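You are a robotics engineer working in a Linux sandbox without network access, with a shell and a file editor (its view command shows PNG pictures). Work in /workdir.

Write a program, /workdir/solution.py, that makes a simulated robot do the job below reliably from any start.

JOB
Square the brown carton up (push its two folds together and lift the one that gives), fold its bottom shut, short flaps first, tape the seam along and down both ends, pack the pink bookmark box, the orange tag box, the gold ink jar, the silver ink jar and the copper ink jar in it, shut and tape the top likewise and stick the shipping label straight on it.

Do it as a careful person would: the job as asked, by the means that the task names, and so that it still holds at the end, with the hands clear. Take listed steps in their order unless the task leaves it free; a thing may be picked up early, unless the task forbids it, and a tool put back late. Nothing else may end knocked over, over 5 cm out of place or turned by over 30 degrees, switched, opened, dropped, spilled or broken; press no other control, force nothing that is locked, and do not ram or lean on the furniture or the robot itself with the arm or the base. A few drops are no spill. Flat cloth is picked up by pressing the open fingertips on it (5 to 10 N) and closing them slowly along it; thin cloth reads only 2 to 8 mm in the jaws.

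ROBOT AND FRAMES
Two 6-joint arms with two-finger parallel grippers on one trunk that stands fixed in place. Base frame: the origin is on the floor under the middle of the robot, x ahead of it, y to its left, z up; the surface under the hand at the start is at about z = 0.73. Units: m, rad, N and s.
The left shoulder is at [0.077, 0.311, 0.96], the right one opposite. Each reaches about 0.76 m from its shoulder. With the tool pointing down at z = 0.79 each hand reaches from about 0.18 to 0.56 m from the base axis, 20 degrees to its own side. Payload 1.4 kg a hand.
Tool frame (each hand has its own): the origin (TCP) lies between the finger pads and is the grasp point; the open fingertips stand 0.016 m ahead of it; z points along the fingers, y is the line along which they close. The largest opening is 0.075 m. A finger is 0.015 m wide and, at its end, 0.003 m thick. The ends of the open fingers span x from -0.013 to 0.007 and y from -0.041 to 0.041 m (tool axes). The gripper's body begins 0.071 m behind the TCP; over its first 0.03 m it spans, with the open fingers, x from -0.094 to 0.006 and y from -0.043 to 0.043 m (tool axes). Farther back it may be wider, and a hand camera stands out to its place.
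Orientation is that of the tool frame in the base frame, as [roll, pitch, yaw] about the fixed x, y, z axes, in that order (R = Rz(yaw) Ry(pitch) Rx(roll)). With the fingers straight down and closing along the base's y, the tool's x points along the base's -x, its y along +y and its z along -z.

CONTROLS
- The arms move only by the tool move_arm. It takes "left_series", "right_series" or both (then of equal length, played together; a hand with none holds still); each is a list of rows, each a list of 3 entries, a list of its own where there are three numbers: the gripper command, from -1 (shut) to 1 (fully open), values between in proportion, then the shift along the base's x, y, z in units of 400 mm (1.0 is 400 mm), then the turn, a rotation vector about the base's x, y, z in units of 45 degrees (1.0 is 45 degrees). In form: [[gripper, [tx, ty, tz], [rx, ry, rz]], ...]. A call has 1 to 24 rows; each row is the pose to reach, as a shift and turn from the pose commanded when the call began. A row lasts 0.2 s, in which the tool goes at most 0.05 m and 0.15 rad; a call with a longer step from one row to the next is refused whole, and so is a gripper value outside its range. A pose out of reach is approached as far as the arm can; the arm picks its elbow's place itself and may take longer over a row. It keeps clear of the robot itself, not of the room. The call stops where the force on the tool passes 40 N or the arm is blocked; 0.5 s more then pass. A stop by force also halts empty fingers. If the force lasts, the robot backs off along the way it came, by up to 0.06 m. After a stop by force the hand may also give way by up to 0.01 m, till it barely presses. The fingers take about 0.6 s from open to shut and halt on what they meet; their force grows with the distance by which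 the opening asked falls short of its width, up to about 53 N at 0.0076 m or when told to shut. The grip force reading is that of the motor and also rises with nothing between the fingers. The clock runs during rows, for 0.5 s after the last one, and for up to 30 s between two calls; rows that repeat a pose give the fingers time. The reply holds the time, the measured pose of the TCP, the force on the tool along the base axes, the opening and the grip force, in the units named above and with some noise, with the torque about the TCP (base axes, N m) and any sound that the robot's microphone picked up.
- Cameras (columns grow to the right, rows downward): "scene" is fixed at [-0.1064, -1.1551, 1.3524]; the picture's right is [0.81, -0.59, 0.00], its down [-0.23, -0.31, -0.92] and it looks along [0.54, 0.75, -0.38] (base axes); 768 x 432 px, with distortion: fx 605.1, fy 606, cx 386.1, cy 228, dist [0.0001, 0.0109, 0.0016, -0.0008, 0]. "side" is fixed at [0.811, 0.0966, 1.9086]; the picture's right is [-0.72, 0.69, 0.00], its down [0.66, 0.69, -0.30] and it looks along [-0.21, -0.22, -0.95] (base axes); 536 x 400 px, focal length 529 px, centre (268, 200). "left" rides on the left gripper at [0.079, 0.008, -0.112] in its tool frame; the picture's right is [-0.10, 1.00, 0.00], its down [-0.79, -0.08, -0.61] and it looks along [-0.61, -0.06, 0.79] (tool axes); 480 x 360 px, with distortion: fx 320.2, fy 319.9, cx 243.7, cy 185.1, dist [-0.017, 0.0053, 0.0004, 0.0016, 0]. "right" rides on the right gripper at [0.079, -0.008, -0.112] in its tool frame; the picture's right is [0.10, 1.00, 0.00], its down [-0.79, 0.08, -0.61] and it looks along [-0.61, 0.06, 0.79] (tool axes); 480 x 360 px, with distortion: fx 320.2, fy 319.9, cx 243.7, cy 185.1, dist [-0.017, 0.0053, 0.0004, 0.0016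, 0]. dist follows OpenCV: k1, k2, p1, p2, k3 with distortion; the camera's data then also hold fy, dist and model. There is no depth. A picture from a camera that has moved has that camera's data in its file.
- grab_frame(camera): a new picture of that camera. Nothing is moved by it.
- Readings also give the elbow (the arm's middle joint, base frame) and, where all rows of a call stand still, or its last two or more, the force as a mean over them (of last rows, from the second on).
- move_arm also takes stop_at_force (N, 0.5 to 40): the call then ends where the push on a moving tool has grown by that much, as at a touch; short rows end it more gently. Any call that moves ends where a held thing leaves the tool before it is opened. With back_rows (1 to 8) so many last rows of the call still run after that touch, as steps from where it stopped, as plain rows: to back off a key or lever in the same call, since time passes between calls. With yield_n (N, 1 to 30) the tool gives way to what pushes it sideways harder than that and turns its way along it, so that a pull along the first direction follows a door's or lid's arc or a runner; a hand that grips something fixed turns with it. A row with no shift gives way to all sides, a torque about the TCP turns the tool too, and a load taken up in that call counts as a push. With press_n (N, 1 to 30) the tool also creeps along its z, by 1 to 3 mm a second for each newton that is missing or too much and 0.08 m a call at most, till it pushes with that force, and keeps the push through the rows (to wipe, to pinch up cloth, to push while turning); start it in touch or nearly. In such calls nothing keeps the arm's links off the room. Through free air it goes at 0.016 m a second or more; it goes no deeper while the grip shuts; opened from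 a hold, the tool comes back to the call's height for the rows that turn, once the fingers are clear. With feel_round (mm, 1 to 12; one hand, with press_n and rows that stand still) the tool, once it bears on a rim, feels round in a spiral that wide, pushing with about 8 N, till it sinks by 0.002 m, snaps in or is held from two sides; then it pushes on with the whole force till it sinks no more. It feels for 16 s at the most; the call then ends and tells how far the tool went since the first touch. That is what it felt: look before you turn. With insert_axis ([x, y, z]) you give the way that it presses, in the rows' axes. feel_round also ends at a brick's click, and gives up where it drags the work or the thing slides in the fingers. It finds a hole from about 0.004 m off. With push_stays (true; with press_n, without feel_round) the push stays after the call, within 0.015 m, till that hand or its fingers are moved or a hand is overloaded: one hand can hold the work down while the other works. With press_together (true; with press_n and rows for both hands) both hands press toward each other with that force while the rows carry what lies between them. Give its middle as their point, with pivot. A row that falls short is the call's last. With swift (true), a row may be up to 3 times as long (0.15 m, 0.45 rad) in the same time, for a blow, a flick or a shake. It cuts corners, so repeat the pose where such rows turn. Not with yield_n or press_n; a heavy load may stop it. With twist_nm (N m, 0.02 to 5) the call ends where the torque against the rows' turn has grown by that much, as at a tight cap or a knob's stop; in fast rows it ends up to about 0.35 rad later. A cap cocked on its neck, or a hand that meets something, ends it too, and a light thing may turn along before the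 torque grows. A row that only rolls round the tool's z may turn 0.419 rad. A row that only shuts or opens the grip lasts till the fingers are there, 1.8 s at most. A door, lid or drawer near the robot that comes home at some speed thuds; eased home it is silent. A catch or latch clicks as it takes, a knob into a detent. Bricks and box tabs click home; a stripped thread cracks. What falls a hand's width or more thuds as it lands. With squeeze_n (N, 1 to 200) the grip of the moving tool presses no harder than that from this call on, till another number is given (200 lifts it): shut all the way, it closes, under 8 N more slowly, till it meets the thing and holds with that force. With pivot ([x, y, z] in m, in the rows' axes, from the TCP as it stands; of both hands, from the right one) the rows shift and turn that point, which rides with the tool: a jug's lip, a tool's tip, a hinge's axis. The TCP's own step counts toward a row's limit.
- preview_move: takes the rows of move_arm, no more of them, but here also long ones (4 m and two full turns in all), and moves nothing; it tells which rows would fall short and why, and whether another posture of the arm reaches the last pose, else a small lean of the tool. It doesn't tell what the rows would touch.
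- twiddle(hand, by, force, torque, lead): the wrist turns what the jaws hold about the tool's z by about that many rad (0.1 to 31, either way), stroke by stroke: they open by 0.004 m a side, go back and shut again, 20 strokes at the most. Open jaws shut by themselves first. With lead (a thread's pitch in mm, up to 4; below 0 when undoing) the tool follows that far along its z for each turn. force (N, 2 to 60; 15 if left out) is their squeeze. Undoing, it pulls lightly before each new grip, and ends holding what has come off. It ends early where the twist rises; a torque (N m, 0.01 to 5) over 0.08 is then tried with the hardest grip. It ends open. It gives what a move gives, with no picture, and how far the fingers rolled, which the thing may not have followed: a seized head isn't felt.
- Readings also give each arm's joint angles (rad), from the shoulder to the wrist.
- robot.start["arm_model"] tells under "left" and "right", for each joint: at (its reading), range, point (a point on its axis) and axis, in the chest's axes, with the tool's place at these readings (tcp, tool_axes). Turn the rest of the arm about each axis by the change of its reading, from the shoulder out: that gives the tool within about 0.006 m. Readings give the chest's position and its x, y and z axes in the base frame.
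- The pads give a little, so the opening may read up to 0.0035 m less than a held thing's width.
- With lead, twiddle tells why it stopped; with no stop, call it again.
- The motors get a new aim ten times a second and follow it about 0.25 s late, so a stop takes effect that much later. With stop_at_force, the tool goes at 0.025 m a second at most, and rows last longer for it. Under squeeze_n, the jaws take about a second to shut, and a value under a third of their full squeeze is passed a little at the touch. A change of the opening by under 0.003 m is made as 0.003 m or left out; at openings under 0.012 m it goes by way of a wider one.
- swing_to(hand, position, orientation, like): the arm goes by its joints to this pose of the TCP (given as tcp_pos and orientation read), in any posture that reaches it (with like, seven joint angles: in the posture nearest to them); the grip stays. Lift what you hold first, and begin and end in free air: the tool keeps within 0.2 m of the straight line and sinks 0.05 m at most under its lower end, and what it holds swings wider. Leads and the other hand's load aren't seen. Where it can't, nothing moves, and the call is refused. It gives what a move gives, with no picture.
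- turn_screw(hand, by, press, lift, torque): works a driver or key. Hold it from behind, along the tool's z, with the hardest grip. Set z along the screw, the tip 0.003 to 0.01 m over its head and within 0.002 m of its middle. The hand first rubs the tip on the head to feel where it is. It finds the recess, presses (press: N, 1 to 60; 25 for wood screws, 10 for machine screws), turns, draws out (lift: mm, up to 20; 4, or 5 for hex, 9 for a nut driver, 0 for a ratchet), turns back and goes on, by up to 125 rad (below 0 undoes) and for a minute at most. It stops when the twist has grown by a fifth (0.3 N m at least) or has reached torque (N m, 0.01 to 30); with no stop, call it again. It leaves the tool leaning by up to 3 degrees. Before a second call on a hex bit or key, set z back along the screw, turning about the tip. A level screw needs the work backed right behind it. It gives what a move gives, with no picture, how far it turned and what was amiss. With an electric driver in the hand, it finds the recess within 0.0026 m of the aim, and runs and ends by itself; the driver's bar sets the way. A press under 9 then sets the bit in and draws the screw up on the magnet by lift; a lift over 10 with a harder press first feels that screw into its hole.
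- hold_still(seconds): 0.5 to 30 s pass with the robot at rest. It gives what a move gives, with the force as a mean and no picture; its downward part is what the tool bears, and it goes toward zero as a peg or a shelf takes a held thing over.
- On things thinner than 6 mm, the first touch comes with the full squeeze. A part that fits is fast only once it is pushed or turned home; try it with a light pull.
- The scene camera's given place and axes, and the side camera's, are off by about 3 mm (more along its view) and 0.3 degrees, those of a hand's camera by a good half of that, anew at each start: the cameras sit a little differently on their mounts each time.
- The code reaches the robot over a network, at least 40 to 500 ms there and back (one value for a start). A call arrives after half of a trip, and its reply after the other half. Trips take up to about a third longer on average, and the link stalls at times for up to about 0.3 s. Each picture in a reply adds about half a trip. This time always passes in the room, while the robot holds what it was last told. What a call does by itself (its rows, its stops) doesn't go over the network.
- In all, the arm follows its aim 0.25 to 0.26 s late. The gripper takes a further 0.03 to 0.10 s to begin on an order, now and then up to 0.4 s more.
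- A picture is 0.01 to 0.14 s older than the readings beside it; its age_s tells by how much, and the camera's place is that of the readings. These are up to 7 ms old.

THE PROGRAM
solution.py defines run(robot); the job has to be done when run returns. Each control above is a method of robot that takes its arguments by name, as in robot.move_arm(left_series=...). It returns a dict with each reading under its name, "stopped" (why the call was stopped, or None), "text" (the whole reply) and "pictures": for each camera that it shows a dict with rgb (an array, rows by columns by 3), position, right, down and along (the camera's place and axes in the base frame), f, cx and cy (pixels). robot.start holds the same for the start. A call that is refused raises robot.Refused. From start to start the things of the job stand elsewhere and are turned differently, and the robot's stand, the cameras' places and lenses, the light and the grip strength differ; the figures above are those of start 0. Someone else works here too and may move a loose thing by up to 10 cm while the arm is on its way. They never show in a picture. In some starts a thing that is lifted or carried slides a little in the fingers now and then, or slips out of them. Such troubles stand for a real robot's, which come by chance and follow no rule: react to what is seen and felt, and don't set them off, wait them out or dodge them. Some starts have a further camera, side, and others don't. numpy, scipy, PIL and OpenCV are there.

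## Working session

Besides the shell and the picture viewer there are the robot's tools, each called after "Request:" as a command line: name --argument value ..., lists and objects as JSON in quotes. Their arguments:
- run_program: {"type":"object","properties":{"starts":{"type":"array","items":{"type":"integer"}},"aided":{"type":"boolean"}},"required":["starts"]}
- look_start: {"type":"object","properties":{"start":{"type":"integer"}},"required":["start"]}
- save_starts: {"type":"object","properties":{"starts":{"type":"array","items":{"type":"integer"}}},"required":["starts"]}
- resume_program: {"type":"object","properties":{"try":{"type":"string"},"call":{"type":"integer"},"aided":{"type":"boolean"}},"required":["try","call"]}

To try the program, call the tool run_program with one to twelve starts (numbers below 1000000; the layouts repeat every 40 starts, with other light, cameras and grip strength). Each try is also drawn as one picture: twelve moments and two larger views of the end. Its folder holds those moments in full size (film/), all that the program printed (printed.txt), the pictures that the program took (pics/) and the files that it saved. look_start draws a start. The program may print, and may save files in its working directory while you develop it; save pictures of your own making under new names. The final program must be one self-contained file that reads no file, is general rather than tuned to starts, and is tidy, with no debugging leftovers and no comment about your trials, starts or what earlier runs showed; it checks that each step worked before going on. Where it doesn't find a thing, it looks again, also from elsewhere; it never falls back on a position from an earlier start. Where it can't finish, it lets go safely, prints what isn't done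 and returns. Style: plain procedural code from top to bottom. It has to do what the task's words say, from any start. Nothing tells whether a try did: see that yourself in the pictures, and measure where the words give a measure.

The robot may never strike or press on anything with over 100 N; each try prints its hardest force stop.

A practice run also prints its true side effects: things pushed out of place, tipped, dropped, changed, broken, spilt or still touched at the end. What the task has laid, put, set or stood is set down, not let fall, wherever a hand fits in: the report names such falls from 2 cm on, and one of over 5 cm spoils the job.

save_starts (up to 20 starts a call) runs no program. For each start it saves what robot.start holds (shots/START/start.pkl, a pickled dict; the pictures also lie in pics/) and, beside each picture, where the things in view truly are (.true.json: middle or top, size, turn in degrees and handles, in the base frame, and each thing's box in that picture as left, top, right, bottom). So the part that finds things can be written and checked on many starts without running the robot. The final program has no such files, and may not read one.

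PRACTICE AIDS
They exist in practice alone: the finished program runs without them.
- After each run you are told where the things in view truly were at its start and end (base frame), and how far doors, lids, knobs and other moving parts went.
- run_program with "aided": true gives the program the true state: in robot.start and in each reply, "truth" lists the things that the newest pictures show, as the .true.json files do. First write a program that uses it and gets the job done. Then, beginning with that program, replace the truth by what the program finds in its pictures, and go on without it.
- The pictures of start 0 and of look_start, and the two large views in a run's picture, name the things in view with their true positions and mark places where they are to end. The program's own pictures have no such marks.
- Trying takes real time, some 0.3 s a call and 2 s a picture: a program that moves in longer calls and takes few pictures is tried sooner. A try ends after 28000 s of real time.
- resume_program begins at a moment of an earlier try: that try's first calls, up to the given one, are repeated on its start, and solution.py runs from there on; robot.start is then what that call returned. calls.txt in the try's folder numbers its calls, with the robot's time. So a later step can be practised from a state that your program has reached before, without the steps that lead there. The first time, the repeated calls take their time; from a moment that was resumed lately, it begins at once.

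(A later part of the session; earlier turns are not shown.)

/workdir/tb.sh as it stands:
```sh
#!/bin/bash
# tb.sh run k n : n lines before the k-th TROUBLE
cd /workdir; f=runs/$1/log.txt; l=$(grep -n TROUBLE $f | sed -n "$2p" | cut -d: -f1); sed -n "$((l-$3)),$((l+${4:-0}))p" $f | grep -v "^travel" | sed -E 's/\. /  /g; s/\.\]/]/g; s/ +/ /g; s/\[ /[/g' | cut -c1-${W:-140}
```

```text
truly, at the end (base frame, m): brown carton middle [0.493, -0.159, 0.782], turned -49.0 degrees; pink bookmark box middle [0.468, -0.2, 0.749], turned 132.0 degrees; brown carton inside top [0.435, -0.209, 0.738], turned -49.0 degrees; orange tag box middle [0.444, -0.261, 0.753], turned -48.0 degrees; gold ink jar middle [0.504, -0.248, 0.781], turned 168.0 degrees; silver ink jar middle [0.471, -0.21, 0.781], turned -126.0 degrees; copper ink jar middle [0.454, -0.271, 0.789], turned -150.0 degrees; shipping label middle [0.451, -0.191, 0.835], turned -140.0 degrees; brown carton back top flap middle [0.406, -0.235, 0.833], turned to 90.1 degrees (shut 90.0, open 0.0); brown carton right top flap middle [0.483, -0.265, 0.829], turned to 89.9 degrees (shut 90.0, open 0.0); brown carton back wall middle [0.377, -0.26, 0.782], turned to 90.1 degrees (shut 90.0, open 0.0); brown carton right wall middle [0.508, -0.294, 0.782], turned to 89.9 degrees (shut 90.0, open 0.0); red tape gun middle [0.468, -0.593, 0.759], turned -1.0 degrees; brown carton front top flap middle [0.464, -0.184, 0.833], turned to 90.2 degrees (shut 90.0, open 0.0); brown carton left top flap middle [0.386, -0.154, 0.828], turned to 92.4 degrees (shut 90.0, open 0.0); brown carton back bottom flap middle [0.406, -0.235, 0.732], turned to 90.0 degrees (shut 90.0, open 0.0)
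truly, parts that move: brown carton left bottom flap turns from 90 (shut) to 0 (open) degrees: 0 at the start, -2.4 to 102.3 on the way, 89.7 at the end; brown carton front bottom flap turns from 90 (shut) to 0 (open) degrees: 0 at the start, -1 to 90.3 on the way, 90 at the end; brown carton left wall turns from 90 (shut) to 0 (open) degrees: 2 at the start, 2 to 135 on the way, 89.9 at the end; brown carton back bottom flap turns from 90 (shut) to 0 (open) degrees: 0 at the start, -2 to 90.3 on the way, 90 at the end; brown carton back wall turns from 90 (shut) to 0 (open) degrees: 178 at the start, 45 to 178 on the way, 90.1 at the end; brown carton left top flap turns from 90 (shut) to 0 (open) degrees: 0 at the start, -3.8 to 172 on the way, 92.4 at the end; brown carton right bottom flap turns from 90 (shut) to 0 (open) degrees: -0 at the start, -4.5 to 172 on the way, 89.7 at the end; brown carton front top flap turns from 90 (shut) to 0 (open) degrees: 0 at the start, -0.1 to 90.3 on the way, 90.2 at the end
While shutting and taping the bottom: the tape tore.
The carton is packed, taped and labelled.

start 421: the program ran to its end; ended at 1794 s after 911 calls; force stops 0; side effects: ink silver was dropped, not set down; silver ink jar was let fall 9 cm into its place; picture: runs/127_start421/film.png
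truly, at the start (base frame, m): brown carton middle [0.479, -0.189, 0.732], turned -91.0 degrees; pink bookmark box middle [0.395, 0.085, 0.746], turned -83.0 degrees; brown carton inside top [0.434, -0.188, 0.808], turned -91.0 degrees; orange tag box middle [0.48, 0.094, 0.75], turned -83.0 degrees; gold ink jar middle [0.55, 0.167, 0.754], turned -83.0 degrees; silver ink jar middle [0.557, 0.103, 0.754], turned -83.0 degrees; copper ink jar middle [0.564, 0.04, 0.754], turned -83.0 degrees; shipping label middle [0.669, 0.047, 0.805], turned -97.0 degrees; brown carton left bottom flap middle [0.395, -0.152, 0.738], turned to 0.0 degrees (shut 90.0, open 0.0); brown carton front bottom flap middle [0.39, -0.187, 0.732], turned to 0.0 degrees (shut 90.0, open 0.0); brown carton left wall middle [0.48, -0.154, 0.738], turned to 2.0 degrees (shut 90.0, open 0.0); brown carton back bottom flap middle [0.387, -0.337, 0.741], turned to 0.0 degrees (shut 90.0, open 0.0); brown carton left top flap middle [0.565, -0.155, 0.738], turned to 0.0 degrees (shut 90.0, open 0.0); brown carton back wall middle [0.476, -0.339, 0.741], turned to 178.0 degrees (shut 90.0, open 0.0); brown carton front top flap middle [0.568, -0.191, 0.732], turned to 0.0 degrees (shut 90.0, open 0.0); brown carton right bottom flap middle [0.39, -0.372, 0.734], turned to -0.0 degrees (shut 90.0, open 0.0)
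truly, at the end (base frame, m): brown carton middle [0.502, -0.148, 0.782], turned -47.0 degrees; orange tag box middle [0.449, -0.247, 0.753], turned 132.0 degrees; gold ink jar middle [0.522, -0.235, 0.781], turned -121.0 degrees; silver ink jar middle [0.433, 0.045, 0.754], turned 133.0 degrees; copper ink jar middle [0.564, 0.04, 0.754], turned -83.0 degrees; shipping label middle [0.669, 0.047, 0.805], turned -97.0 degrees; brown carton back top flap middle [0.392, -0.256, 0.871], turned to -0.5 degrees (shut 90.0, open 0.0); brown carton right top flap middle [0.522, -0.284, 0.867], turned to 0.0 degrees (shut 90.0, open 0.0); brown carton back wall middle [0.392, -0.255, 0.782], turned to 92.1 degrees (shut 90.0, open 0.0); red tape gun middle [0.429, -0.597, 0.759], turned 44.0 degrees; brown carton right wall middle [0.522, -0.284, 0.782], turned to 87.9 degrees (shut 90.0, open 0.0); brown carton left top flap middle [0.37, -0.118, 0.867], turned to -1.5 degrees (shut 90.0, open 0.0); brown carton front top flap middle [0.501, -0.148, 0.871], turned to 1.1 degrees (shut 90.0, open 0.0); brown carton back bottom flap middle [0.42, -0.23, 0.732], turned to 90.0 degrees (shut 90.0, open 0.0); brown carton right bottom flap middle [0.496, -0.257, 0.735], turned to 89.7 degrees (shut 90.0, open 0.0); order tray middle [0.475, 0.094, 0.735], turned -83.0 degrees
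truly, parts that move: brown carton left bottom flap turns from 90 (shut) to 0 (open) degrees: 0 at the start, -1.6 to 93.8 on the way, 89.7 at the end; brown carton front bottom flap turns from 90 (shut) to 0 (open) degrees: 0 at the start, 0 to 90.3 on the way, 90 at the end; brown carton left wall turns from 90 (shut) to 0 (open) degrees: 2 at the start, 2 to 135 on the way, 87.9 at the end; brown carton back bottom flap turns from 90 (shut) to 0 (open) degrees: 0 at the start, -5.7 to 90.3 on the way, 90 at the end; brown carton left top flap turns from 90 (shut) to 0 (open) degrees: 0 at the start, -2.6 to 0.7 on the way, -1.5 at the end; brown carton back wall turns from 90 (shut) to 0 (open) degrees: 178 at the start, 45 to 178 on the way, 92.1 at the end; brown carton front top flap turns from 90 (shut) to 0 (open) degrees: 0 at the start, -0.1 to 2.9 on the way, 1.1 at the end; brown carton right bottom flap turns from 90 (shut) to 0 (open) degrees: -0 at the start, -3.7 to 172 on the way, 89.7 at the end
While squaring the carton up: the fold does not give.
While packing the gold ink jar: the gold ink jar was moved.
While packing the silver ink jar: the left arm was stopped on its way.
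While packing the silver ink jar: the silver ink jar is not to be found.
While packing the silver ink jar: the silver ink jar is not to be found.
While packing the silver ink jar: the silver ink jar is not to be found.
While packing the silver ink jar: the silver ink jar is not to be found.
While packing the silver ink jar: the silver ink jar is not to be found.
Not done: packing the silver ink jar; packing the copper ink jar; shutting and taping the top; taking the label; laying the label on; pressing the label on; putting the tape gun back.

start 423: the program ran to its end; ended at 726 s after 404 calls; force stops 0; side effects: none; picture: runs/127_start423/film.png
truly, at the start (base frame, m): brown carton middle [0.373, -0.184, 0.732], turned -91.0 degrees; pink bookmark box middle [0.278, 0.048, 0.746], turned -91.0 degrees; brown carton inside top [0.328, -0.183, 0.808], turned -91.0 degrees; orange tag box middle [0.363, 0.047, 0.75], turned -91.0 degrees; gold ink jar middle [0.442, 0.109, 0.754], turned -91.0 degrees; silver ink jar middle [0.441, 0.045, 0.754], turned -91.0 degrees; copper ink jar middle [0.439, -0.019, 0.754], turned -91.0 degrees; shipping label middle [0.557, -0.015, 0.805], turned -83.0 degrees; brown carton back bottom flap middle [0.281, -0.332, 0.741], turned to 0.0 degrees (shut 90.0, open 0.0); brown carton front bottom flap middle [0.284, -0.182, 0.732], turned to 0.0 degrees (shut 90.0, open 0.0); brown carton back wall middle [0.37, -0.333, 0.741], turned to 178.0 degrees (shut 90.0, open 0.0); brown carton left bottom flap middle [0.288, -0.147, 0.738], turned to 0.0 degrees (shut 90.0, open 0.0); brown carton left wall middle [0.373, -0.148, 0.738], turned to 2.0 degrees (shut 90.0, open 0.0); brown carton right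 bottom flap middle [0.284, -0.367, 0.734], turned to -0.0 degrees (shut 90.0, open 0.0); brown carton right wall middle [0.369, -0.369, 0.734], turned to 2.0 degrees (shut 90.0, open 0.0); order tray middle [0.358, 0.047, 0.735], turned -91.0 degrees
truly, at the end (base frame, m): brown carton middle [0.388, -0.203, 0.732], turned -102.0 degrees; pink bookmark box middle [0.278, 0.048, 0.746], turned -91.0 degrees; brown carton inside top [0.344, -0.194, 0.808], turned -102.0 degrees; orange tag box middle [0.363, 0.047, 0.75], turned -91.0 degrees; gold ink jar middle [0.442, 0.109, 0.754], turned -91.0 degrees; silver ink jar middle [0.441, 0.045, 0.754], turned -91.0 degrees; copper ink jar middle [0.439, -0.019, 0.754], turned -91.0 degrees; shipping label middle [0.557, -0.015, 0.805], turned -83.0 degrees; brown carton right wall middle [0.35, -0.385, 0.734], turned to 2.0 degrees (shut 90.0, open 0.0); brown carton back wall middle [0.357, -0.35, 0.741], turned to 178.0 degrees (shut 90.0, open 0.0); brown carton right top flap middle [0.433, -0.402, 0.734], turned to 0.0 degrees (shut 90.0, open 0.0); brown carton back top flap middle [0.444, -0.368, 0.741], turned to 0.4 degrees (shut 90.0, open 0.0); brown carton right bottom flap middle [0.267, -0.367, 0.734], turned to -0.0 degrees (shut 90.0, open 0.0); brown carton back bottom flap middle [0.27, -0.332, 0.741], turned to 0.4 degrees (shut 90.0, open 0.0); red tape gun middle [0.4, -0.642, 0.759], turned 17.0 degrees; orange t-shirt middle [0.601, 0.303, 0.766], its own corners (two of the hem, then the upper outer ends) [[0.605, 0.224, 0.735], [0.597, 0.296, 0.735], [0.699, 0.352, 0.735], [0.524, 0.248, 0.735]], the middle of its top edge [0.624, 0.387, 0.739], 21% lying open
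truly, parts that move: brown carton back bottom flap turns from 90 (shut) to 0 (open) degrees: 0 at the start, 0 to 0.4 on the way, 0.4 at the end; brown carton front bottom flap turns from 90 (shut) to 0 (open) degrees: 0 at the start, 0 to 0.5 on the way, 0.4 at the end; brown carton back wall turns from 90 (shut) to 0 (open) degrees: 178 at the start, 178 to 178 on the way, 178 at the end; brown carton left bottom flap turns from 90 (shut) to 0 (open) degrees: 0 at the start, -0.3 to 0 on the way, -0.1 at the end; brown carton left wall turns from 90 (shut) to 0 (open) degrees: 2 at the start, 2 to 2 on the way, 2 at the end; brown carton right bottom flap turns from 90 (shut) to 0 (open) degrees: -0 at the start, -0.1 to 0.2 on the way, -0 at the end; brown carton right wall turns from 90 (shut) to 0 (open) degrees: 2 at the start, 2 to 2 on the way, 2 at the end; brown carton back top flap turns from 90 (shut) to 0 (open) degrees: 0 at the start, 0 to 0.6 on the way, 0.4 at the end
While squaring the carton up: the fold does not give.
While squaring the carton up: the fold does not give.
While squaring the carton up: the fold does not give.
While squaring the carton up: the fold does not give.
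While squaring the carton up: the fold does not give.
While squaring the carton up: the fold does not give.
Not done: squaring the carton up; standing it on its top; shutting and taping the bottom; turning the carton over; packing the pink bookmark box; packing the orange tag box; packing the gold ink jar; packing the silver ink jar; packing the copper ink jar; shutting and taping the top; taking the label; laying the label on; pressing the label on; putting the tape gun back.

start 426: the program ran to its end; ended at 1538 s after 511 calls; force stops 0; side effects: none; picture: runs/127_start426/film.png
truly, at the start (base frame, m): brown carton middle [0.417, -0.093, 0.732], turned 5.0 degrees; pink bookmark box middle [0.34, 0.206, 0.746], turned -92.0 degrees; brown carton inside top [0.421, -0.137, 0.808], turned 5.0 degrees; orange tag box middle [0.425, 0.203, 0.75], turned -92.0 degrees; gold ink jar middle [0.505, 0.264, 0.754], turned -92.0 degrees; silver ink jar middle [0.502, 0.2, 0.754], turned -92.0 degrees; copper ink jar middle [0.5, 0.136, 0.754], turned -92.0 degrees; shipping label middle [0.637, 0.126, 0.805], turned -70.0 degrees; brown carton left wall middle [0.382, -0.096, 0.738], turned to 2.0 degrees (shut 90.0, open 0.0); order tray middle [0.42, 0.203, 0.735], turned -92.0 degrees; brown carton left bottom flap middle [0.389, -0.18, 0.738], turned to 0.0 degrees (shut 90.0, open 0.0); brown carton left top flap middle [0.375, -0.011, 0.738], turned to 0.0 degrees (shut 90.0, open 0.0); brown carton front bottom flap middle [0.425, -0.181, 0.732], turned to 0.0 degrees (shut 90.0, open 0.0); brown carton front top flap middle [0.409, -0.004, 0.732], turned to 0.0 degrees (shut 90.0, open 0.0); brown carton back wall middle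 [0.566, -0.08, 0.741], turned to 178.0 degrees (shut 90.0, open 0.0); brown carton back bottom flap middle [0.574, -0.168, 0.741], turned to 0.0 degrees (shut 90.0, open 0.0)
truly, at the end (base frame, m): brown carton middle [0.417, -0.093, 0.732], turned 5.0 degrees; pink bookmark box middle [0.34, 0.206, 0.746], turned -92.0 degrees; brown carton inside top [0.421, -0.137, 0.808], turned 5.0 degrees; orange tag box middle [0.425, 0.203, 0.75], turned -92.0 degrees; gold ink jar middle [0.505, 0.264, 0.754], turned -92.0 degrees; silver ink jar middle [0.502, 0.2, 0.754], turned -92.0 degrees; copper ink jar middle [0.5, 0.136, 0.754], turned -92.0 degrees; shipping label middle [0.637, 0.126, 0.805], turned -70.0 degrees; red tape gun middle [0.472, -0.468, 0.759], turned 1.0 degrees; order tray middle [0.42, 0.203, 0.735], turned -92.0 degrees; brown carton left bottom flap middle [0.389, -0.18, 0.738], turned to 0.0 degrees (shut 90.0, open 0.0); orange t-shirt middle [0.65, 0.453, 0.766], its own corners (two of the hem, then the upper outer ends) [[0.655, 0.374, 0.735], [0.647, 0.446, 0.735], [0.749, 0.503, 0.735], [0.574, 0.398, 0.735]], the middle of its top edge [0.673, 0.537, 0.739], 21% lying open; brown carton front bottom flap middle [0.425, -0.181, 0.732], turned to 0.0 degrees (shut 90.0, open 0.0); shirt basket middle [0.66, 0.45, 0.772], turned 0.0 degrees; brown carton left wall middle [0.382, -0.096, 0.738], turned to 2.0 degrees (shut 90.0, open 0.0); label feeder middle [0.668, 0.137, 0.767], turned -70.0 degrees
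truly, parts that move: brown carton left wall turns from 90 (shut) to 0 (open) degrees: 2 at the start, 2 to 2 on the way, 2 at the end; brown carton left bottom flap turns from 90 (shut) to 0 (open) degrees: 0 at the start, 0 to 0 on the way, 0 at the end; brown carton left top flap turns from 90 (shut) to 0 (open) degrees: 0 at the start, 0 to 0 on the way, 0 at the end; brown carton front bottom flap turns from 90 (shut) to 0 (open) degrees: 0 at the start, 0 to 0 on the way, 0 at the end; brown carton front top flap turns from 90 (shut) to 0 (open) degrees: 0 at the start, 0 to 0 on the way, 0 at the end; brown carton back wall turns from 90 (shut) to 0 (open) degrees: 178 at the start, 178 to 178 on the way, 178 at the end; brown carton back bottom flap turns from 90 (shut) to 0 (open) degrees: 0 at the start, 0 to 0 on the way, 0 at the end; brown carton right bottom flap turns from 90 (shut) to 0 (open) degrees: -0 at the start, -0 to -0 on the way, -0 at the end
While finding the things: the orange tag box is not to be found.
While finding the things: the orange tag box is not to be found.
While finding the things: the orange tag box is not to be found.
While finding the things: the orange tag box is not to be found.
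While finding the things: the orange tag box is not to be found.
While finding the things: the orange tag box is not to be found.
Not done: finding the things; squaring the carton up; standing it on its top; shutting and taping the bottom; turning the carton over; packing the pink bookmark box; packing the orange tag box; packing the gold ink jar; packing the silver ink jar; packing the copper ink jar; shutting and taping the top; taking the label; laying the label on; pressing the label on; putting the tape gun back.

start 429: the program ran to its end; ended at 1796 s after 884 calls; force stops 1, the hardest at 40 N; side effects: none; picture: runs/127_start429/film.png
truly, at the start (base frame, m): brown carton middle [0.362, -0.265, 0.732], turned -93.0 degrees; pink bookmark box middle [0.337, -0.015, 0.746], turned -87.0 degrees; brown carton inside top [0.317, -0.263, 0.808], turned -93.0 degrees; orange tag box middle [0.422, -0.01, 0.75], turned -87.0 degrees; gold ink jar middle [0.496, 0.058, 0.754], turned -87.0 degrees; silver ink jar middle [0.499, -0.005, 0.754], turned -87.0 degrees; copper ink jar middle [0.503, -0.069, 0.754], turned -87.0 degrees; shipping label middle [0.652, -0.069, 0.805], turned -77.0 degrees; brown carton left bottom flap middle [0.279, -0.226, 0.738], turned to 0.0 degrees (shut 90.0, open 0.0); brown carton left wall middle [0.364, -0.23, 0.738], turned to 2.0 degrees (shut 90.0, open 0.0); brown carton front bottom flap middle [0.273, -0.261, 0.732], turned to 0.0 degrees (shut 90.0, open 0.0); brown carton left top flap middle [0.448, -0.234, 0.738], turned to 0.0 degrees (shut 90.0, open 0.0); brown carton front top flap middle [0.451, -0.269, 0.732], turned to 0.0 degrees (shut 90.0, open 0.0); brown carton back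 wall middle [0.355, -0.414, 0.741], turned to 178.0 degrees (shut 90.0, open 0.0); brown carton back bottom flap middle [0.266, -0.41, 0.741], turned to 0.0 degrees (shut 90.0, open 0.0); brown carton back top flap middle [0.444, -0.419, 0.741], turned to 0.0 degrees (shut 90.0, open 0.0)
truly, at the end (base frame, m): brown carton middle [0.508, -0.231, 0.782], turned -63.0 degrees; shipping label middle [0.472, -0.252, 0.835], turned -152.0 degrees; brown carton back top flap middle [0.407, -0.287, 0.833], turned to 90.0 degrees (shut 90.0, open 0.0); brown carton right top flap middle [0.473, -0.334, 0.829], turned to 89.9 degrees (shut 90.0, open 0.0); brown carton back wall middle [0.373, -0.305, 0.782], turned to 91.5 degrees (shut 90.0, open 0.0); brown carton right wall middle [0.491, -0.368, 0.782], turned to 88.5 degrees (shut 90.0, open 0.0); brown carton front top flap middle [0.474, -0.249, 0.833], turned to 90.2 degrees (shut 90.0, open 0.0); brown carton left top flap middle [0.408, -0.202, 0.828], turned to 91.9 degrees (shut 90.0, open 0.0); brown carton left wall middle [0.389, -0.169, 0.782], turned to 88.5 degrees (shut 90.0, open 0.0); red tape gun middle [0.441, -0.691, 0.759], turned 7.0 degrees; orange t-shirt middle [0.651, 0.253, 0.766], its own corners (two of the hem, then the upper outer ends) [[0.655, 0.174, 0.735], [0.647, 0.246, 0.735], [0.749, 0.302, 0.735], [0.574, 0.198, 0.735]], the middle of its top edge [0.674, 0.337, 0.739], 21% lying open; shirt basket middle [0.66, 0.25, 0.772], turned 0.0 degrees
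truly, parts that move: brown carton left bottom flap turns from 90 (shut) to 0 (open) degrees: 0 at the start, -1.6 to 99.3 on the way, 89.7 at the end; brown carton left wall turns from 90 (shut) to 0 (open) degrees: 2 at the start, 2 to 135 on the way, 88.5 at the end; brown carton front bottom flap turns from 90 (shut) to 0 (open) degrees: 0 at the start, 0 to 90.3 on the way, 90 at the end; brown carton left top flap turns from 90 (shut) to 0 (open) degrees: 0 at the start, -3.6 to 172 on the way, 91.9 at the end; brown carton front top flap turns from 90 (shut) to 0 (open) degrees: 0 at the start, 0 to 90.3 on the way, 90.2 at the end; brown carton back wall turns from 90 (shut) to 0 (open) degrees: 178 at the start, 45 to 178 on the way, 91.5 at the end; brown carton back bottom flap turns from 90 (shut) to 0 (open) degrees: 0 at the start, -2.3 to 90 on the way, 90 at the end; brown carton back top flap turns from 90 (shut) to 0 (open) degrees: 0 at the start, -0.7 to 90.3 on the way, 90 at the end
While putting the tape gun back: the tape gun slipped from the fingers.
The carton is packed, taped and labelled.

start 430: the program ran to its end; ended at 1977 s after 1012 calls; force stops 0; side effects: none; picture: runs/127_start430/film.png
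truly, at the start (base frame, m): brown carton middle [0.51, -0.094, 0.732], turned -72.0 degrees; pink bookmark box middle [0.393, 0.149, 0.746], turned -90.0 degrees; brown carton inside top [0.468, -0.108, 0.808], turned -72.0 degrees; orange tag box middle [0.478, 0.149, 0.75], turned -90.0 degrees; gold ink jar middle [0.556, 0.214, 0.754], turned -90.0 degrees; silver ink jar middle [0.556, 0.15, 0.754], turned -90.0 degrees; copper ink jar middle [0.557, 0.086, 0.754], turned -90.0 degrees; shipping label middle [0.663, 0.102, 0.805], turned -105.0 degrees; order tray middle [0.473, 0.149, 0.735], turned -90.0 degrees; brown carton left bottom flap middle [0.419, -0.087, 0.738], turned to 0.0 degrees (shut 90.0, open 0.0); brown carton front bottom flap middle [0.426, -0.122, 0.732], turned to 0.0 degrees (shut 90.0, open 0.0); brown carton back bottom flap middle [0.473, -0.264, 0.741], turned to 0.0 degrees (shut 90.0, open 0.0); brown carton left wall middle [0.499, -0.061, 0.738], turned to 2.0 degrees (shut 90.0, open 0.0); brown carton right bottom flap middle [0.487, -0.296, 0.734], turned to -0.0 degrees (shut 90.0, open 0.0); brown carton back wall middle [0.557, -0.237, 0.741], turned to 178.0 degrees (shut 90.0, open 0.0); brown carton left top flap middle [0.58, -0.034, 0.738], turned to 0.0 degrees (shut 90.0, open 0.0)
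truly, at the end (base frame, m): brown carton middle [0.514, -0.149, 0.782], turned -53.0 degrees; pink bookmark box middle [0.497, -0.184, 0.749], turned -52.0 degrees; shipping label middle [0.476, -0.178, 0.835], turned -144.0 degrees; brown carton back top flap middle [0.425, -0.223, 0.833], turned to 90.0 degrees (shut 90.0, open 0.0); brown carton right top flap middle [0.497, -0.257, 0.829], turned to 89.9 degrees (shut 90.0, open 0.0); brown carton back wall middle [0.394, -0.245, 0.782], turned to 92.5 degrees (shut 90.0, open 0.0); red tape gun middle [0.486, -0.531, 0.759], turned 0.0 degrees; brown carton right wall middle [0.521, -0.287, 0.782], turned to 87.5 degrees (shut 90.0, open 0.0); brown carton front top flap middle [0.483, -0.172, 0.833], turned to 90.2 degrees (shut 90.0, open 0.0); brown carton left top flap middle [0.412, -0.137, 0.828], turned to 91.7 degrees (shut 90.0, open 0.0); brown carton back bottom flap middle [0.425, -0.223, 0.732], turned to 90.0 degrees (shut 90.0, open 0.0); order tray middle [0.473, 0.149, 0.735], turned -90.0 degrees; orange t-shirt middle [0.701, 0.403, 0.766], its own corners (two of the hem, then the upper outer ends) [[0.705, 0.324, 0.735], [0.697, 0.396, 0.735], [0.799, 0.452, 0.735], [0.624, 0.348, 0.735]], the middle of its top edge [0.724, 0.487, 0.739], 21% lying open; shirt basket middle [0.71, 0.4, 0.772], turned 0.0 degrees
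truly, parts that move: brown carton left bottom flap turns from 90 (shut) to 0 (open) degrees: 0 at the start, 0 to 97.5 on the way, 89.7 at the end; brown carton front bottom flap turns from 90 (shut) to 0 (open) degrees: 0 at the start, -1.5 to 90.3 on the way, 90 at the end; brown carton back bottom flap turns from 90 (shut) to 0 (open) degrees: 0 at the start, -8.3 to 90.3 on the way, 90 at the end; brown carton left wall turns from 90 (shut) to 0 (open) degrees: 2 at the start, 2 to 135 on the way, 87.5 at the end; brown carton right bottom flap turns from 90 (shut) to 0 (open) degrees: -0 at the start, -3 to 172 on the way, 89.7 at the end; brown carton back wall turns from 90 (shut) to 0 (open) degrees: 178 at the start, 45 to 178 on the way, 92.5 at the end; brown carton left top flap turns from 90 (shut) to 0 (open) degrees: 0 at the start, -3.5 to 172 on the way, 91.7 at the end; brown carton right wall turns from 90 (shut) to 0 (open) degrees: 2 at the start, 2 to 135 on the way, 87.5 at the end
While squaring the carton up: the fold does not give.
While packing the pink bookmark box: the pink bookmark box slipped from the fingers.
While putting the tape gun back: the fingers missed the tape gun.
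The carton is packed, taped and labelled.

start 415: the program ran to its end; ended at 2017 s after 984 calls; force stops 0; side effects: none; picture: runs/127_start415/film.png
truly, at the start (base frame, m): brown carton middle [0.342, -0.151, 0.732], turned -104.0 degrees; pink bookmark box middle [0.283, 0.087, 0.746], turned -88.0 degrees; brown carton inside top [0.299, -0.14, 0.808], turned -104.0 degrees; orange tag box middle [0.368, 0.089, 0.75], turned -88.0 degrees; gold ink jar middle [0.444, 0.155, 0.754], turned -88.0 degrees; silver ink jar middle [0.445, 0.091, 0.754], turned -88.0 degrees; copper ink jar middle [0.447, 0.027, 0.754], turned -88.0 degrees; shipping label middle [0.596, 0.038, 0.805], turned -91.0 degrees; order tray middle [0.363, 0.089, 0.735], turned -88.0 degrees; brown carton left wall middle [0.351, -0.117, 0.738], turned to 2.0 degrees (shut 90.0, open 0.0); brown carton front top flap middle [0.428, -0.172, 0.732], turned to 0.0 degrees (shut 90.0, open 0.0); brown carton left top flap middle [0.433, -0.137, 0.738], turned to 0.0 degrees (shut 90.0, open 0.0); brown carton back wall middle [0.306, -0.296, 0.741], turned to 178.0 degrees (shut 90.0, open 0.0); brown carton front bottom flap middle [0.256, -0.13, 0.732], turned to 0.0 degrees (shut 90.0, open 0.0); brown carton left bottom flap middle [0.268, -0.096, 0.738], turned to 0.0 degrees (shut 90.0, open 0.0); brown carton back top flap middle [0.393, -0.318, 0.741], turned to 0.0 degrees (shut 90.0, open 0.0)
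truly, at the end (base frame, m): brown carton middle [0.487, -0.146, 0.782], turned -42.0 degrees; pink bookmark box middle [0.464, -0.184, 0.749], turned 138.0 degrees; brown carton inside top [0.436, -0.203, 0.738], turned -42.0 degrees; orange tag box middle [0.437, -0.248, 0.753], turned 136.0 degrees; silver ink jar middle [0.469, -0.195, 0.781], turned 3.0 degrees; copper ink jar middle [0.455, -0.255, 0.789], turned -141.0 degrees; shipping label middle [0.454, -0.179, 0.835], turned -131.0 degrees; brown carton back top flap middle [0.406, -0.228, 0.833], turned to 89.9 degrees (shut 90.0, open 0.0); brown carton back wall middle [0.381, -0.257, 0.782], turned to 87.8 degrees (shut 90.0, open 0.0); brown carton right top flap middle [0.49, -0.249, 0.829], turned to 89.9 degrees (shut 90.0, open 0.0); red tape gun middle [0.424, -0.568, 0.759], turned -1.0 degrees; brown carton right wall middle [0.517, -0.276, 0.782], turned to 92.2 degrees (shut 90.0, open 0.0); brown carton front top flap middle [0.462, -0.174, 0.833], turned to 90.2 degrees (shut 90.0, open 0.0); orange t-shirt middle [0.601, 0.353, 0.766], its own corners (two of the hem, then the upper outer ends) [[0.605, 0.274, 0.735], [0.597, 0.346, 0.735], [0.699, 0.402, 0.735], [0.524, 0.298, 0.735]], the middle of its top edge [0.624, 0.437, 0.739], 21% lying open; brown carton left top flap middle [0.378, -0.153, 0.827], turned to 92.5 degrees (shut 90.0, open 0.0); shirt basket middle [0.61, 0.35, 0.772], turned 0.0 degrees
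truly, parts that move: brown carton left wall turns from 90 (shut) to 0 (open) degrees: 2 at the start, 2 to 135 on the way, 92.2 at the end; brown carton front top flap turns from 90 (shut) to 0 (open) degrees: 0 at the start, 0 to 90.3 on the way, 90.2 at the end; brown carton left top flap turns from 90 (shut) to 0 (open) degrees: 0 at the start, -2.8 to 172 on the way, 92.5 at the end; brown carton back wall turns from 90 (shut) to 0 (open) degrees: 178 at the start, 45 to 178 on the way, 87.8 at the end; brown carton front bottom flap turns from 90 (shut) to 0 (open) degrees: 0 at the start, 0 to 90.3 on the way, 90 at the end; brown carton left bottom flap turns from 90 (shut) to 0 (open) degrees: 0 at the start, -0.4 to 103.3 on the way, 89.7 at the end; brown carton back top flap turns from 90 (shut) to 0 (open) degrees: 0 at the start, -2.5 to 90.2 on the way, 89.9 at the end; brown carton back bottom flap turns from 90 (shut) to 0 (open) degrees: 0 at the start, -1.7 to 90.2 on the way, 90 at the end
While squaring the carton up: the fold does not give.
While packing the pink bookmark box: the pink bookmark box was moved.
While packing the orange tag box: the orange tag box was moved.
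While packing the silver ink jar: the silver ink jar was moved.
The carton is packed, taped and labelled.

start 416: the program ran to its end; ended at 1721 s after 924 calls; force stops 0; side effects: none; picture: runs/127_start416/film.png
truly, at the start (base frame, m): brown carton middle [0.479, -0.11, 0.732], turned -77.0 degrees; pink bookmark box middle [0.437, 0.147, 0.746], turned -88.0 degrees; brown carton inside top [0.435, -0.12, 0.808], turned -77.0 degrees; orange tag box middle [0.522, 0.15, 0.75], turned -88.0 degrees; gold ink jar middle [0.597, 0.217, 0.754], turned -88.0 degrees; silver ink jar middle [0.6, 0.153, 0.754], turned -88.0 degrees; copper ink jar middle [0.603, 0.089, 0.754], turned -88.0 degrees; shipping label middle [0.744, 0.092, 0.805], turned -87.0 degrees; brown carton front bottom flap middle [0.392, -0.13, 0.732], turned to 0.0 degrees (shut 90.0, open 0.0); brown carton left bottom flap middle [0.388, -0.095, 0.738], turned to 0.0 degrees (shut 90.0, open 0.0); brown carton back bottom flap middle [0.426, -0.276, 0.741], turned to 0.0 degrees (shut 90.0, open 0.0); brown carton left wall middle [0.471, -0.076, 0.738], turned to 2.0 degrees (shut 90.0, open 0.0); brown carton right bottom flap middle [0.437, -0.309, 0.734], turned to -0.0 degrees (shut 90.0, open 0.0); brown carton back wall middle [0.512, -0.256, 0.741], turned to 178.0 degrees (shut 90.0, open 0.0); brown carton right wall middle [0.52, -0.291, 0.734], turned to 2.0 degrees (shut 90.0, open 0.0); brown carton left top flap middle [0.554, -0.057, 0.738], turned to 0.0 degrees (shut 90.0, open 0.0)
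truly, at the end (base frame, m): brown carton middle [0.507, -0.15, 0.782], turned -50.0 degrees; pink bookmark box middle [0.488, -0.185, 0.749], turned -51.0 degrees; brown carton inside top [0.448, -0.199, 0.738], turned -50.0 degrees; orange tag box middle [0.452, -0.247, 0.753], turned -50.0 degrees; gold ink jar middle [0.517, -0.237, 0.781], turned 143.0 degrees; silver ink jar middle [0.482, -0.198, 0.781], turned 117.0 degrees; copper ink jar middle [0.463, -0.26, 0.789], turned -146.0 degrees; shipping label middle [0.473, -0.177, 0.835], turned -139.0 degrees; brown carton back top flap middle [0.417, -0.222, 0.833], turned to 90.1 degrees (shut 90.0, open 0.0); brown carton right top flap middle [0.495, -0.255, 0.829], turned to 89.9 degrees (shut 90.0, open 0.0); brown carton back wall middle [0.388, -0.247, 0.782], turned to 89.6 degrees (shut 90.0, open 0.0); brown carton right wall middle [0.518, -0.285, 0.782], turned to 90.4 degrees (shut 90.0, open 0.0); brown carton front top flap middle [0.478, -0.174, 0.833], turned to 90.2 degrees (shut 90.0, open 0.0); brown carton left top flap middle [0.4, -0.142, 0.828], turned to 91.3 degrees (shut 90.0, open 0.0); brown carton back bottom flap middle [0.417, -0.222, 0.732], turned to 90.0 degrees (shut 90.0, open 0.0); red tape gun middle [0.579, -0.507, 0.759], turned 22.0 degrees
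truly, parts that move: brown carton front bottom flap turns from 90 (shut) to 0 (open) degrees: 0 at the start, 0 to 90.3 on the way, 90 at the end; brown carton left bottom flap turns from 90 (shut) to 0 (open) degrees: 0 at the start, -1.2 to 96.4 on the way, 89.7 at the end; brown carton back bottom flap turns from 90 (shut) to 0 (open) degrees: 0 at the start, -4.7 to 90.3 on the way, 90 at the end; brown carton left wall turns from 90 (shut) to 0 (open) degrees: 2 at the start, 2 to 135 on the way, 90.4 at the end; brown carton right bottom flap turns from 90 (shut) to 0 (open) degrees: -0 at the start, -4.4 to 172 on the way, 89.7 at the end; brown carton back wall turns from 90 (shut) to 0 (open) degrees: 178 at the start, 45 to 178 on the way, 89.6 at the end; brown carton right wall turns from 90 (shut) to 0 (open) degrees: 2 at the start, 2 to 135 on the way, 90.4 at the end; brown carton left top flap turns from 90 (shut) to 0 (open) degrees: 0 at the start, -3.1 to 172 on the way, 91.3 at the end
While squaring the carton up: the fold does not give.
The carton is packed, taped and labelled.

start 419: the program ran to its end; ended at 2232 s after 948 calls; force stops 0; side effects: none; picture: runs/127_start419/film.png
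truly, at the start (base frame, m): brown carton middle [0.46, -0.105, 0.732], turned -90.0 degrees; pink bookmark box middle [0.385, 0.155, 0.746], turned -90.0 degrees; brown carton inside top [0.415, -0.105, 0.808], turned -90.0 degrees; orange tag box middle [0.47, 0.155, 0.75], turned -90.0 degrees; gold ink jar middle [0.548, 0.219, 0.754], turned -90.0 degrees; silver ink jar middle [0.548, 0.155, 0.754], turned -90.0 degrees; copper ink jar middle [0.548, 0.091, 0.754], turned -90.0 degrees; shipping label middle [0.677, 0.09, 0.805], turned -90.0 degrees; brown carton front bottom flap middle [0.371, -0.105, 0.732], turned to 0.0 degrees (shut 90.0, open 0.0); brown carton left bottom flap middle [0.375, -0.07, 0.738], turned to 0.0 degrees (shut 90.0, open 0.0); brown carton back bottom flap middle [0.371, -0.255, 0.741], turned to 0.0 degrees (shut 90.0, open 0.0); brown carton left wall middle [0.46, -0.07, 0.738], turned to 2.0 degrees (shut 90.0, open 0.0); brown carton right bottom flap middle [0.375, -0.29, 0.734], turned to -0.0 degrees (shut 90.0, open 0.0); brown carton back wall middle [0.46, -0.255, 0.741], turned to 178.0 degrees (shut 90.0, open 0.0); brown carton right wall middle [0.46, -0.29, 0.734], turned to 2.0 degrees (shut 90.0, open 0.0); brown carton left top flap middle [0.545, -0.07, 0.738], turned to 0.0 degrees (shut 90.0, open 0.0)
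truly, at the end (base frame, m): brown carton middle [0.512, -0.15, 0.782], turned -47.0 degrees; pink bookmark box middle [0.492, -0.193, 0.749], turned -45.0 degrees; orange tag box middle [0.461, -0.254, 0.753], turned 133.0 degrees; gold ink jar middle [0.524, -0.237, 0.781], turned 82.0 degrees; silver ink jar middle [0.49, -0.199, 0.781], turned 103.0 degrees; copper ink jar middle [0.475, -0.264, 0.789], turned 65.0 degrees; shipping label middle [0.473, -0.186, 0.835], turned -138.0 degrees; brown carton back top flap middle [0.427, -0.228, 0.833], turned to 90.1 degrees (shut 90.0, open 0.0); brown carton back wall middle [0.399, -0.255, 0.782], turned to 89.8 degrees (shut 90.0, open 0.0); brown carton right top flap middle [0.506, -0.256, 0.829], turned to 89.9 degrees (shut 90.0, open 0.0); red tape gun middle [0.523, -0.506, 0.759], turned 9.0 degrees; brown carton right wall middle [0.532, -0.284, 0.782], turned to 90.2 degrees (shut 90.0, open 0.0); brown carton front top flap middle [0.484, -0.176, 0.833], turned to 90.2 degrees (shut 90.0, open 0.0); brown carton left top flap middle [0.405, -0.149, 0.826], turned to 95.2 degrees (shut 90.0, open 0.0); brown carton back bottom flap middle [0.427, -0.228, 0.732], turned to 90.0 degrees (shut 90.0, open 0.0); order tray middle [0.464, 0.151, 0.735], turned -89.0 degrees
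truly, parts that move: brown carton front bottom flap turns from 90 (shut) to 0 (open) degrees: 0 at the start, -0.6 to 90.3 on the way, 90 at the end; brown carton left bottom flap turns from 90 (shut) to 0 (open) degrees: 0 at the start, -1.9 to 98.1 on the way, 89.7 at the end; brown carton back bottom flap turns from 90 (shut) to 0 (open) degrees: 0 at the start, -2.1 to 90.3 on the way, 90 at the end; brown carton left wall turns from 90 (shut) to 0 (open) degrees: 2 at the start, 2 to 135 on the way, 90.2 at the end; brown carton right bottom flap turns from 90 (shut) to 0 (open) degrees: -0 at the start, -5 to 172 on the way, 89.7 at the end; brown carton back wall turns from 90 (shut) to 0 (open) degrees: 178 at the start, 45 to 178 on the way, 89.8 at the end; brown carton right wall turns from 90 (shut) to 0 (open) degrees: 2 at the start, 2 to 135 on the way, 90.2 at the end; brown carton left top flap turns from 90 (shut) to 0 (open) degrees: 0 at the start, -5.2 to 172 on the way, 95.2 at the end
While packing the orange tag box: the right arm was stopped on its way.
While packing the orange tag box: the orange tag box was moved.
The carton is packed, taped and labelled.

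start 422: the program ran to its end; ended at 1721 s after 911 calls; force stops 0; side effects: none; picture: runs/127_start422/film.png
truly, at the start (base frame, m): brown carton middle [0.439, -0.134, 0.732], turned -79.0 degrees; pink bookmark box middle [0.345, 0.162, 0.746], turned -94.0 degrees; brown carton inside top [0.395, -0.143, 0.808], turned -79.0 degrees; orange tag box middle [0.429, 0.157, 0.75], turned -94.0 degrees; gold ink jar middle [0.511, 0.216, 0.754], turned -94.0 degrees; silver ink jar middle [0.507, 0.152, 0.754], turned -94.0 degrees; copper ink jar middle [0.503, 0.088, 0.754], turned -94.0 degrees; shipping label middle [0.617, 0.084, 0.805], turned -90.0 degrees; brown carton left bottom flap middle [0.348, -0.117, 0.738], turned to 0.0 degrees (shut 90.0, open 0.0); brown carton front bottom flap middle [0.352, -0.152, 0.732], turned to 0.0 degrees (shut 90.0, open 0.0); brown carton left wall middle [0.432, -0.1, 0.738], turned to 2.0 degrees (shut 90.0, open 0.0); brown carton left top flap middle [0.515, -0.083, 0.738], turned to 0.0 degrees (shut 90.0, open 0.0); brown carton back bottom flap middle [0.381, -0.299, 0.741], turned to 0.0 degrees (shut 90.0, open 0.0); brown carton front top flap middle [0.526, -0.117, 0.732], turned to 0.0 degrees (shut 90.0, open 0.0); brown carton back wall middle [0.469, -0.281, 0.741], turned to 178.0 degrees (shut 90.0, open 0.0); brown carton right bottom flap middle [0.392, -0.333, 0.734], turned to -0.0 degrees (shut 90.0, open 0.0)
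truly, at the end (base frame, m): pink bookmark box middle [0.47, -0.186, 0.749], turned -50.0 degrees; brown carton inside top [0.431, -0.194, 0.738], turned -49.0 degrees; orange tag box middle [0.433, -0.245, 0.753], turned -50.0 degrees; gold ink jar middle [0.502, -0.233, 0.781], turned -28.0 degrees; silver ink jar middle [0.468, -0.195, 0.781], turned 112.0 degrees; shipping label middle [0.455, -0.173, 0.835], turned -139.0 degrees; brown carton back top flap middle [0.403, -0.22, 0.833], turned to 90.0 degrees (shut 90.0, open 0.0); brown carton right top flap middle [0.48, -0.25, 0.829], turned to 89.9 degrees (shut 90.0, open 0.0); brown carton back wall middle [0.374, -0.245, 0.782], turned to 90.6 degrees (shut 90.0, open 0.0); red tape gun middle [0.476, -0.5, 0.759], turned 10.0 degrees; brown carton right wall middle [0.505, -0.279, 0.782], turned to 89.4 degrees (shut 90.0, open 0.0); brown carton front top flap middle [0.461, -0.168, 0.833], turned to 90.2 degrees (shut 90.0, open 0.0); brown carton left top flap middle [0.384, -0.138, 0.828], turned to 92.2 degrees (shut 90.0, open 0.0); order tray middle [0.424, 0.157, 0.735], turned -94.0 degrees; brown carton back bottom flap middle [0.403, -0.22, 0.732], turned to 90.0 degrees (shut 90.0, open 0.0); orange t-shirt middle [0.651, 0.403, 0.766], its own corners (two of the hem, then the upper outer ends) [[0.655, 0.324, 0.735], [0.647, 0.396, 0.735], [0.749, 0.452, 0.735], [0.574, 0.348, 0.735]], the middle of its top edge [0.674, 0.487, 0.739], 21% lying open
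truly, parts that move: brown carton left bottom flap turns from 90 (shut) to 0 (open) degrees: 0 at the start, -1.2 to 97.8 on the way, 89.7 at the end; brown carton front bottom flap turns from 90 (shut) to 0 (open) degrees: 0 at the start, -0.3 to 90.3 on the way, 90 at the end; brown carton left wall turns from 90 (shut) to 0 (open) degrees: 2 at the start, 2 to 135 on the way, 89.4 at the end; brown carton left top flap turns from 90 (shut) to 0 (open) degrees: 0 at the start, -4.6 to 172 on the way, 92.2 at the end; brown carton back bottom flap turns from 90 (shut) to 0 (open) degrees: 0 at the start, -1.9 to 90.3 on the way, 90 at the end; brown carton front top flap turns from 90 (shut) to 0 (open) degrees: 0 at the start, 0 to 90.3 on the way, 90.2 at the end; brown carton back wall turns from 90 (shut) to 0 (open) degrees: 178 at the start, 45 to 178 on the way, 90.6 at the end; brown carton right bottom flap turns from 90 (shut) to 0 (open) degrees: -0 at the start, -1.1 to 172 on the way, 90.6 at the end
While squaring the carton up: the fold does not give.
The carton is packed, taped and labelled.
```

```bash
cd /workdir; for s in 417 423; do grep "squaring here\|^square\|^slide\|^hard\|fault" runs/127_start$s/log.txt | cut -c1-150 | awk '/fault/{f=f $0 "\n"; next} {print} END{print substr(f,length(f)-200)}' | tail -22; done; W=130 ./tb.sh 127_start417 1 44
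```

```text
hard 23
squaring here 5.1 there 4.1 [ 0.36   -0.3345 75.    ]
square 10 (10, 30)
hard 35
squaring here 50.5 there 4.1 [ 0.36   -0.3345 75.    ]
slide cost 4.9 [ 0.3699 -0.3074  0.7361] 78 -> [ 0.36   -0.3345  0.7361] 75 [ 0.36   -0.3345 75.    ] [0.185 0.    0.   ] [0. 0. 0.]
squaring here 4.6 there 4.1 [ 0.36   -0.3345 75.    ]
square 10 (10, 30)
hard 28
squaring here 67.3 there 4.1 [ 0.36   -0.3345 75.    ]
slide cost 4.9 [ 0.3722 -0.308   0.7361] 76 -> [ 0.36   -0.3345  0.7361] 75 [ 0.36   -0.3345 75.    ] [0.185 0.    0.   ] [0. 0. 0.]
squaring here 4.1 there 4.1 [ 0.36   -0.3345 75.    ]
square 10 (10, 30)
hard 23
squaring here 72.2 there 4.1 [ 0.36   -0.3345 75.    ]
slide cost 4.9 [ 0.3677 -0.3068  0.7361] 74 -> [ 0.36   -0.3345  0.7361] 75 [ 0.36   -0.3345 75.    ] [0.185 0.    0.   ] [0. 0. 0.]
squaring here 4.4 there 4.1 [ 0.36   -0.3345 75.    ]
square 10 (10, 30)
hard 35
   fault [-0.6  0.3  0.1  1.7  2.6 -0.7  1.7 -8.  -1.5  0.  -0.2]
   fault [-0.5 -0.2  0.6  0.6  1.4  1.2 -0.7 -7.3  0.2  0.4 -0.1]

slide cost 3.2 [ 0.3656 -0.2759  0.7361] 78 -> [ 0.36   -0.2937  0.7361] 80 [ 0.36   -0.2937 80.    ] [0.185 0.    0.   ] [0. 0. 0.]
squaring here 3.5 there 3.4 [ 0.36   -0.2937 80.    ]
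square 10 (10, 30)
hard 35
squaring here 7.0 there 3.4 [ 0.36   -0.2937 80.    ]
slide cost 3.1 [ 0.3719 -0.2787  0.7361] 82 -> [ 0.36   -0.2937  0.7361] 80 [ 0.36   -0.2937 80.    ] [0.185 0.    0.   ] [0. 0. 0.]
squaring here 4.3 there 3.4 [ 0.36   -0.2937 80.    ]
square 10 (10, 30)
hard 28
squaring here 28.0 there 3.4 [ 0.36   -0.2937 80.    ]
slide cost 3.1 [ 0.372  -0.272   0.7361] 79 -> [ 0.36   -0.2937  0.7361] 80 [ 0.36   -0.2937 80.    ] [0.185 0.    0.   ] [0. 0. 0.]
squaring here 4.0 there 3.4 [ 0.36   -0.2937 80.    ]
square 10 (10, 30)
hard 23
squaring here 6.9 there 3.4 [ 0.36   -0.2937 80.    ]
slide cost 3.0 [ 0.3699 -0.2747  0.7361] 81 -> [ 0.36   -0.2937  0.7361] 80 [ 0.36   -0.2937 80.    ] [0.185 0.    0.   ] [0. 0. 0.]
squaring here 4.5 there 3.4 [ 0.36   -0.2937 80.    ]
square 10 (10, 30)
hard 35
   fault [ 0.1  0.2  0.6 -1.   0.4  1.6 -3.3 -0.5 -1.8 -0.1 -0.4]
   fault [-0.2  0.4 -0.   1.8 -1.3  1.1  9.7  4.1 -4.   0.2 -0.3]

 #57 r [304 -529 775] e [7 -3 4] F [-1 1 1] w0.0/44 
anchor right
 #58 r [299 -529 774] e [2 -3 3] F [-3 1 0] w0.0/44 
 flat [0.3304 -0.3252 80.7138] 0.93 ERR -8 -6 0
 see #60 0 ['sc', 'le'] found 0.93 [330 -325 736] yaw 81 open 2 [0 0 0 0 0 0 0 0] ERR [-8 -5 -0] rot [-0 0 0] open 0 flaps [0 0 0 
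 #61 l [362 -130 744] e [-1 -3 5] F [-2 4 1] w0.0/44 
 #61 r [297 -520 741] e [-1 0 1] F [0 -1 1] w0.0/44 
 #62 l [365 -127 741] e [2 1 2] F [-5 4 -0] w0.0/44 
 #63 l [363 -127 739] e [1 0 -0] F [-4 3 2] w0.0/44 
 #64 l [363 -126 729] e [1 3 -0] F [-4 6 6] w0.0/44 
 #64 r [298 -520 733] e [0 -0 1] F [-1 0 3] w0.0/44 
 #65 l [363 -125 728] e [1 4 -1] F [-4 4 12] w0.0/44 
 #66 r [300 -496 730] e [-3 -1 -2] F [2 -3 -1] w0.0/44 
 #67 l [362 -127 728] e [0 3 -1] F [1 7 12] w0.0/44 
 #67 r [300 -493 730] e [-3 2 -2] F [1 -9 -1] w0.0/44 
 #68 r [300 -492 747] e [-3 1 -4] F [-2 -8 -3] w0.0/44 
hard 28
 #69 l [361 -128 729] e [-1 1 -0] F [-1 14 14] w0.0/43 
 #69 r [300 -490 747] e [-3 3 -4] F [-1 -15 -1] w0.0/44 
 #70 l [360 -129 730] e [-2 -0 1] F [3 14 14] w0.0/43 
 #70 r [301 -489 749] e [-2 5 -2] F [-1 -17 -1] w0.0/44 
 #71 l [361 -131 730] e [-2 -1 1] F [1 18 14] w0.0/43 
 #71 r [301 -488 750] e [-2 5 -1] F [-3 -20 -1] w0.0/44 
 #72 l [360 -131 730] e [-2 -2 1] F [3 21 16] w0.0/44 
 #72 r [301 -487 750] e [-1 6 -1] F [-3 -22 -0] w0.0/44 
 #73 l [360 -132 731] e [-3 -3 2] F [4 23 14] w0.0/44 
 #73 r [301 -486 751] e [-1 7 -0] F [-3 -24 1] w0.0/44 
 #74 l [360 -132 731] e [-3 -3 2] F [-0 25 14] w0.0/44 
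 #74 r [302 -486 751] e [-1 7 -0] F [-3 -25 0] w0.0/44 
 #75 l [360 -132 731] e [-3 -3 2] F [1 26 14] w0.0/43 
 #75 r [302 -486 751] e [-1 7 -0] F [-2 -25 0] w0.0/43 
 #76 l [360 -132 731] e [-2 -3 2] F [2 22 12] w0.0/43 
 #76 r [309 -487 762] e [6 4 -6] F [-2 -24 1] w0.0/43 
 #77 l [361 -131 731] e [-2 -1 2] F [1 18 12] w0.0/43 
 #77 r [316 -487 775] e [12 0 -5] F [-3 -20 0] w0.0/43 
 #78 l [361 -130 730] e [-1 -1 1] F [-0 18 10] w0.0/43 
 #78 r [317 -485 788] e [12 -3 -5] F [-4 -20 2] w0.0/44 
 #79 l [361 -129 730] e [-1 0 1] F [-2 16 10] w0.0/44 
 #79 r [320 -484 800] e [15 -8 -4] F [-2 -18 2] w0.0/44 
 #80 l [362 -129 730] e [-1 1 1] F [1 11 9] w0.0/43 
 #80 r [324 -479 824] e [16 -17 -1] F [-2 -16 2] w0.0/44 
 #81 r [301 -493 734] e [-2 0 -1] F [-1 -7 1] w0.0/44 
 #82 l [363 -126 729] e [1 4 -0] F [1 2 8] w0.0/44 
 #82 r [301 -495 733] e [-1 -2 -2] F [0 -0 1] w0.0/44 
TROUBLE 82 the fold does not give
```

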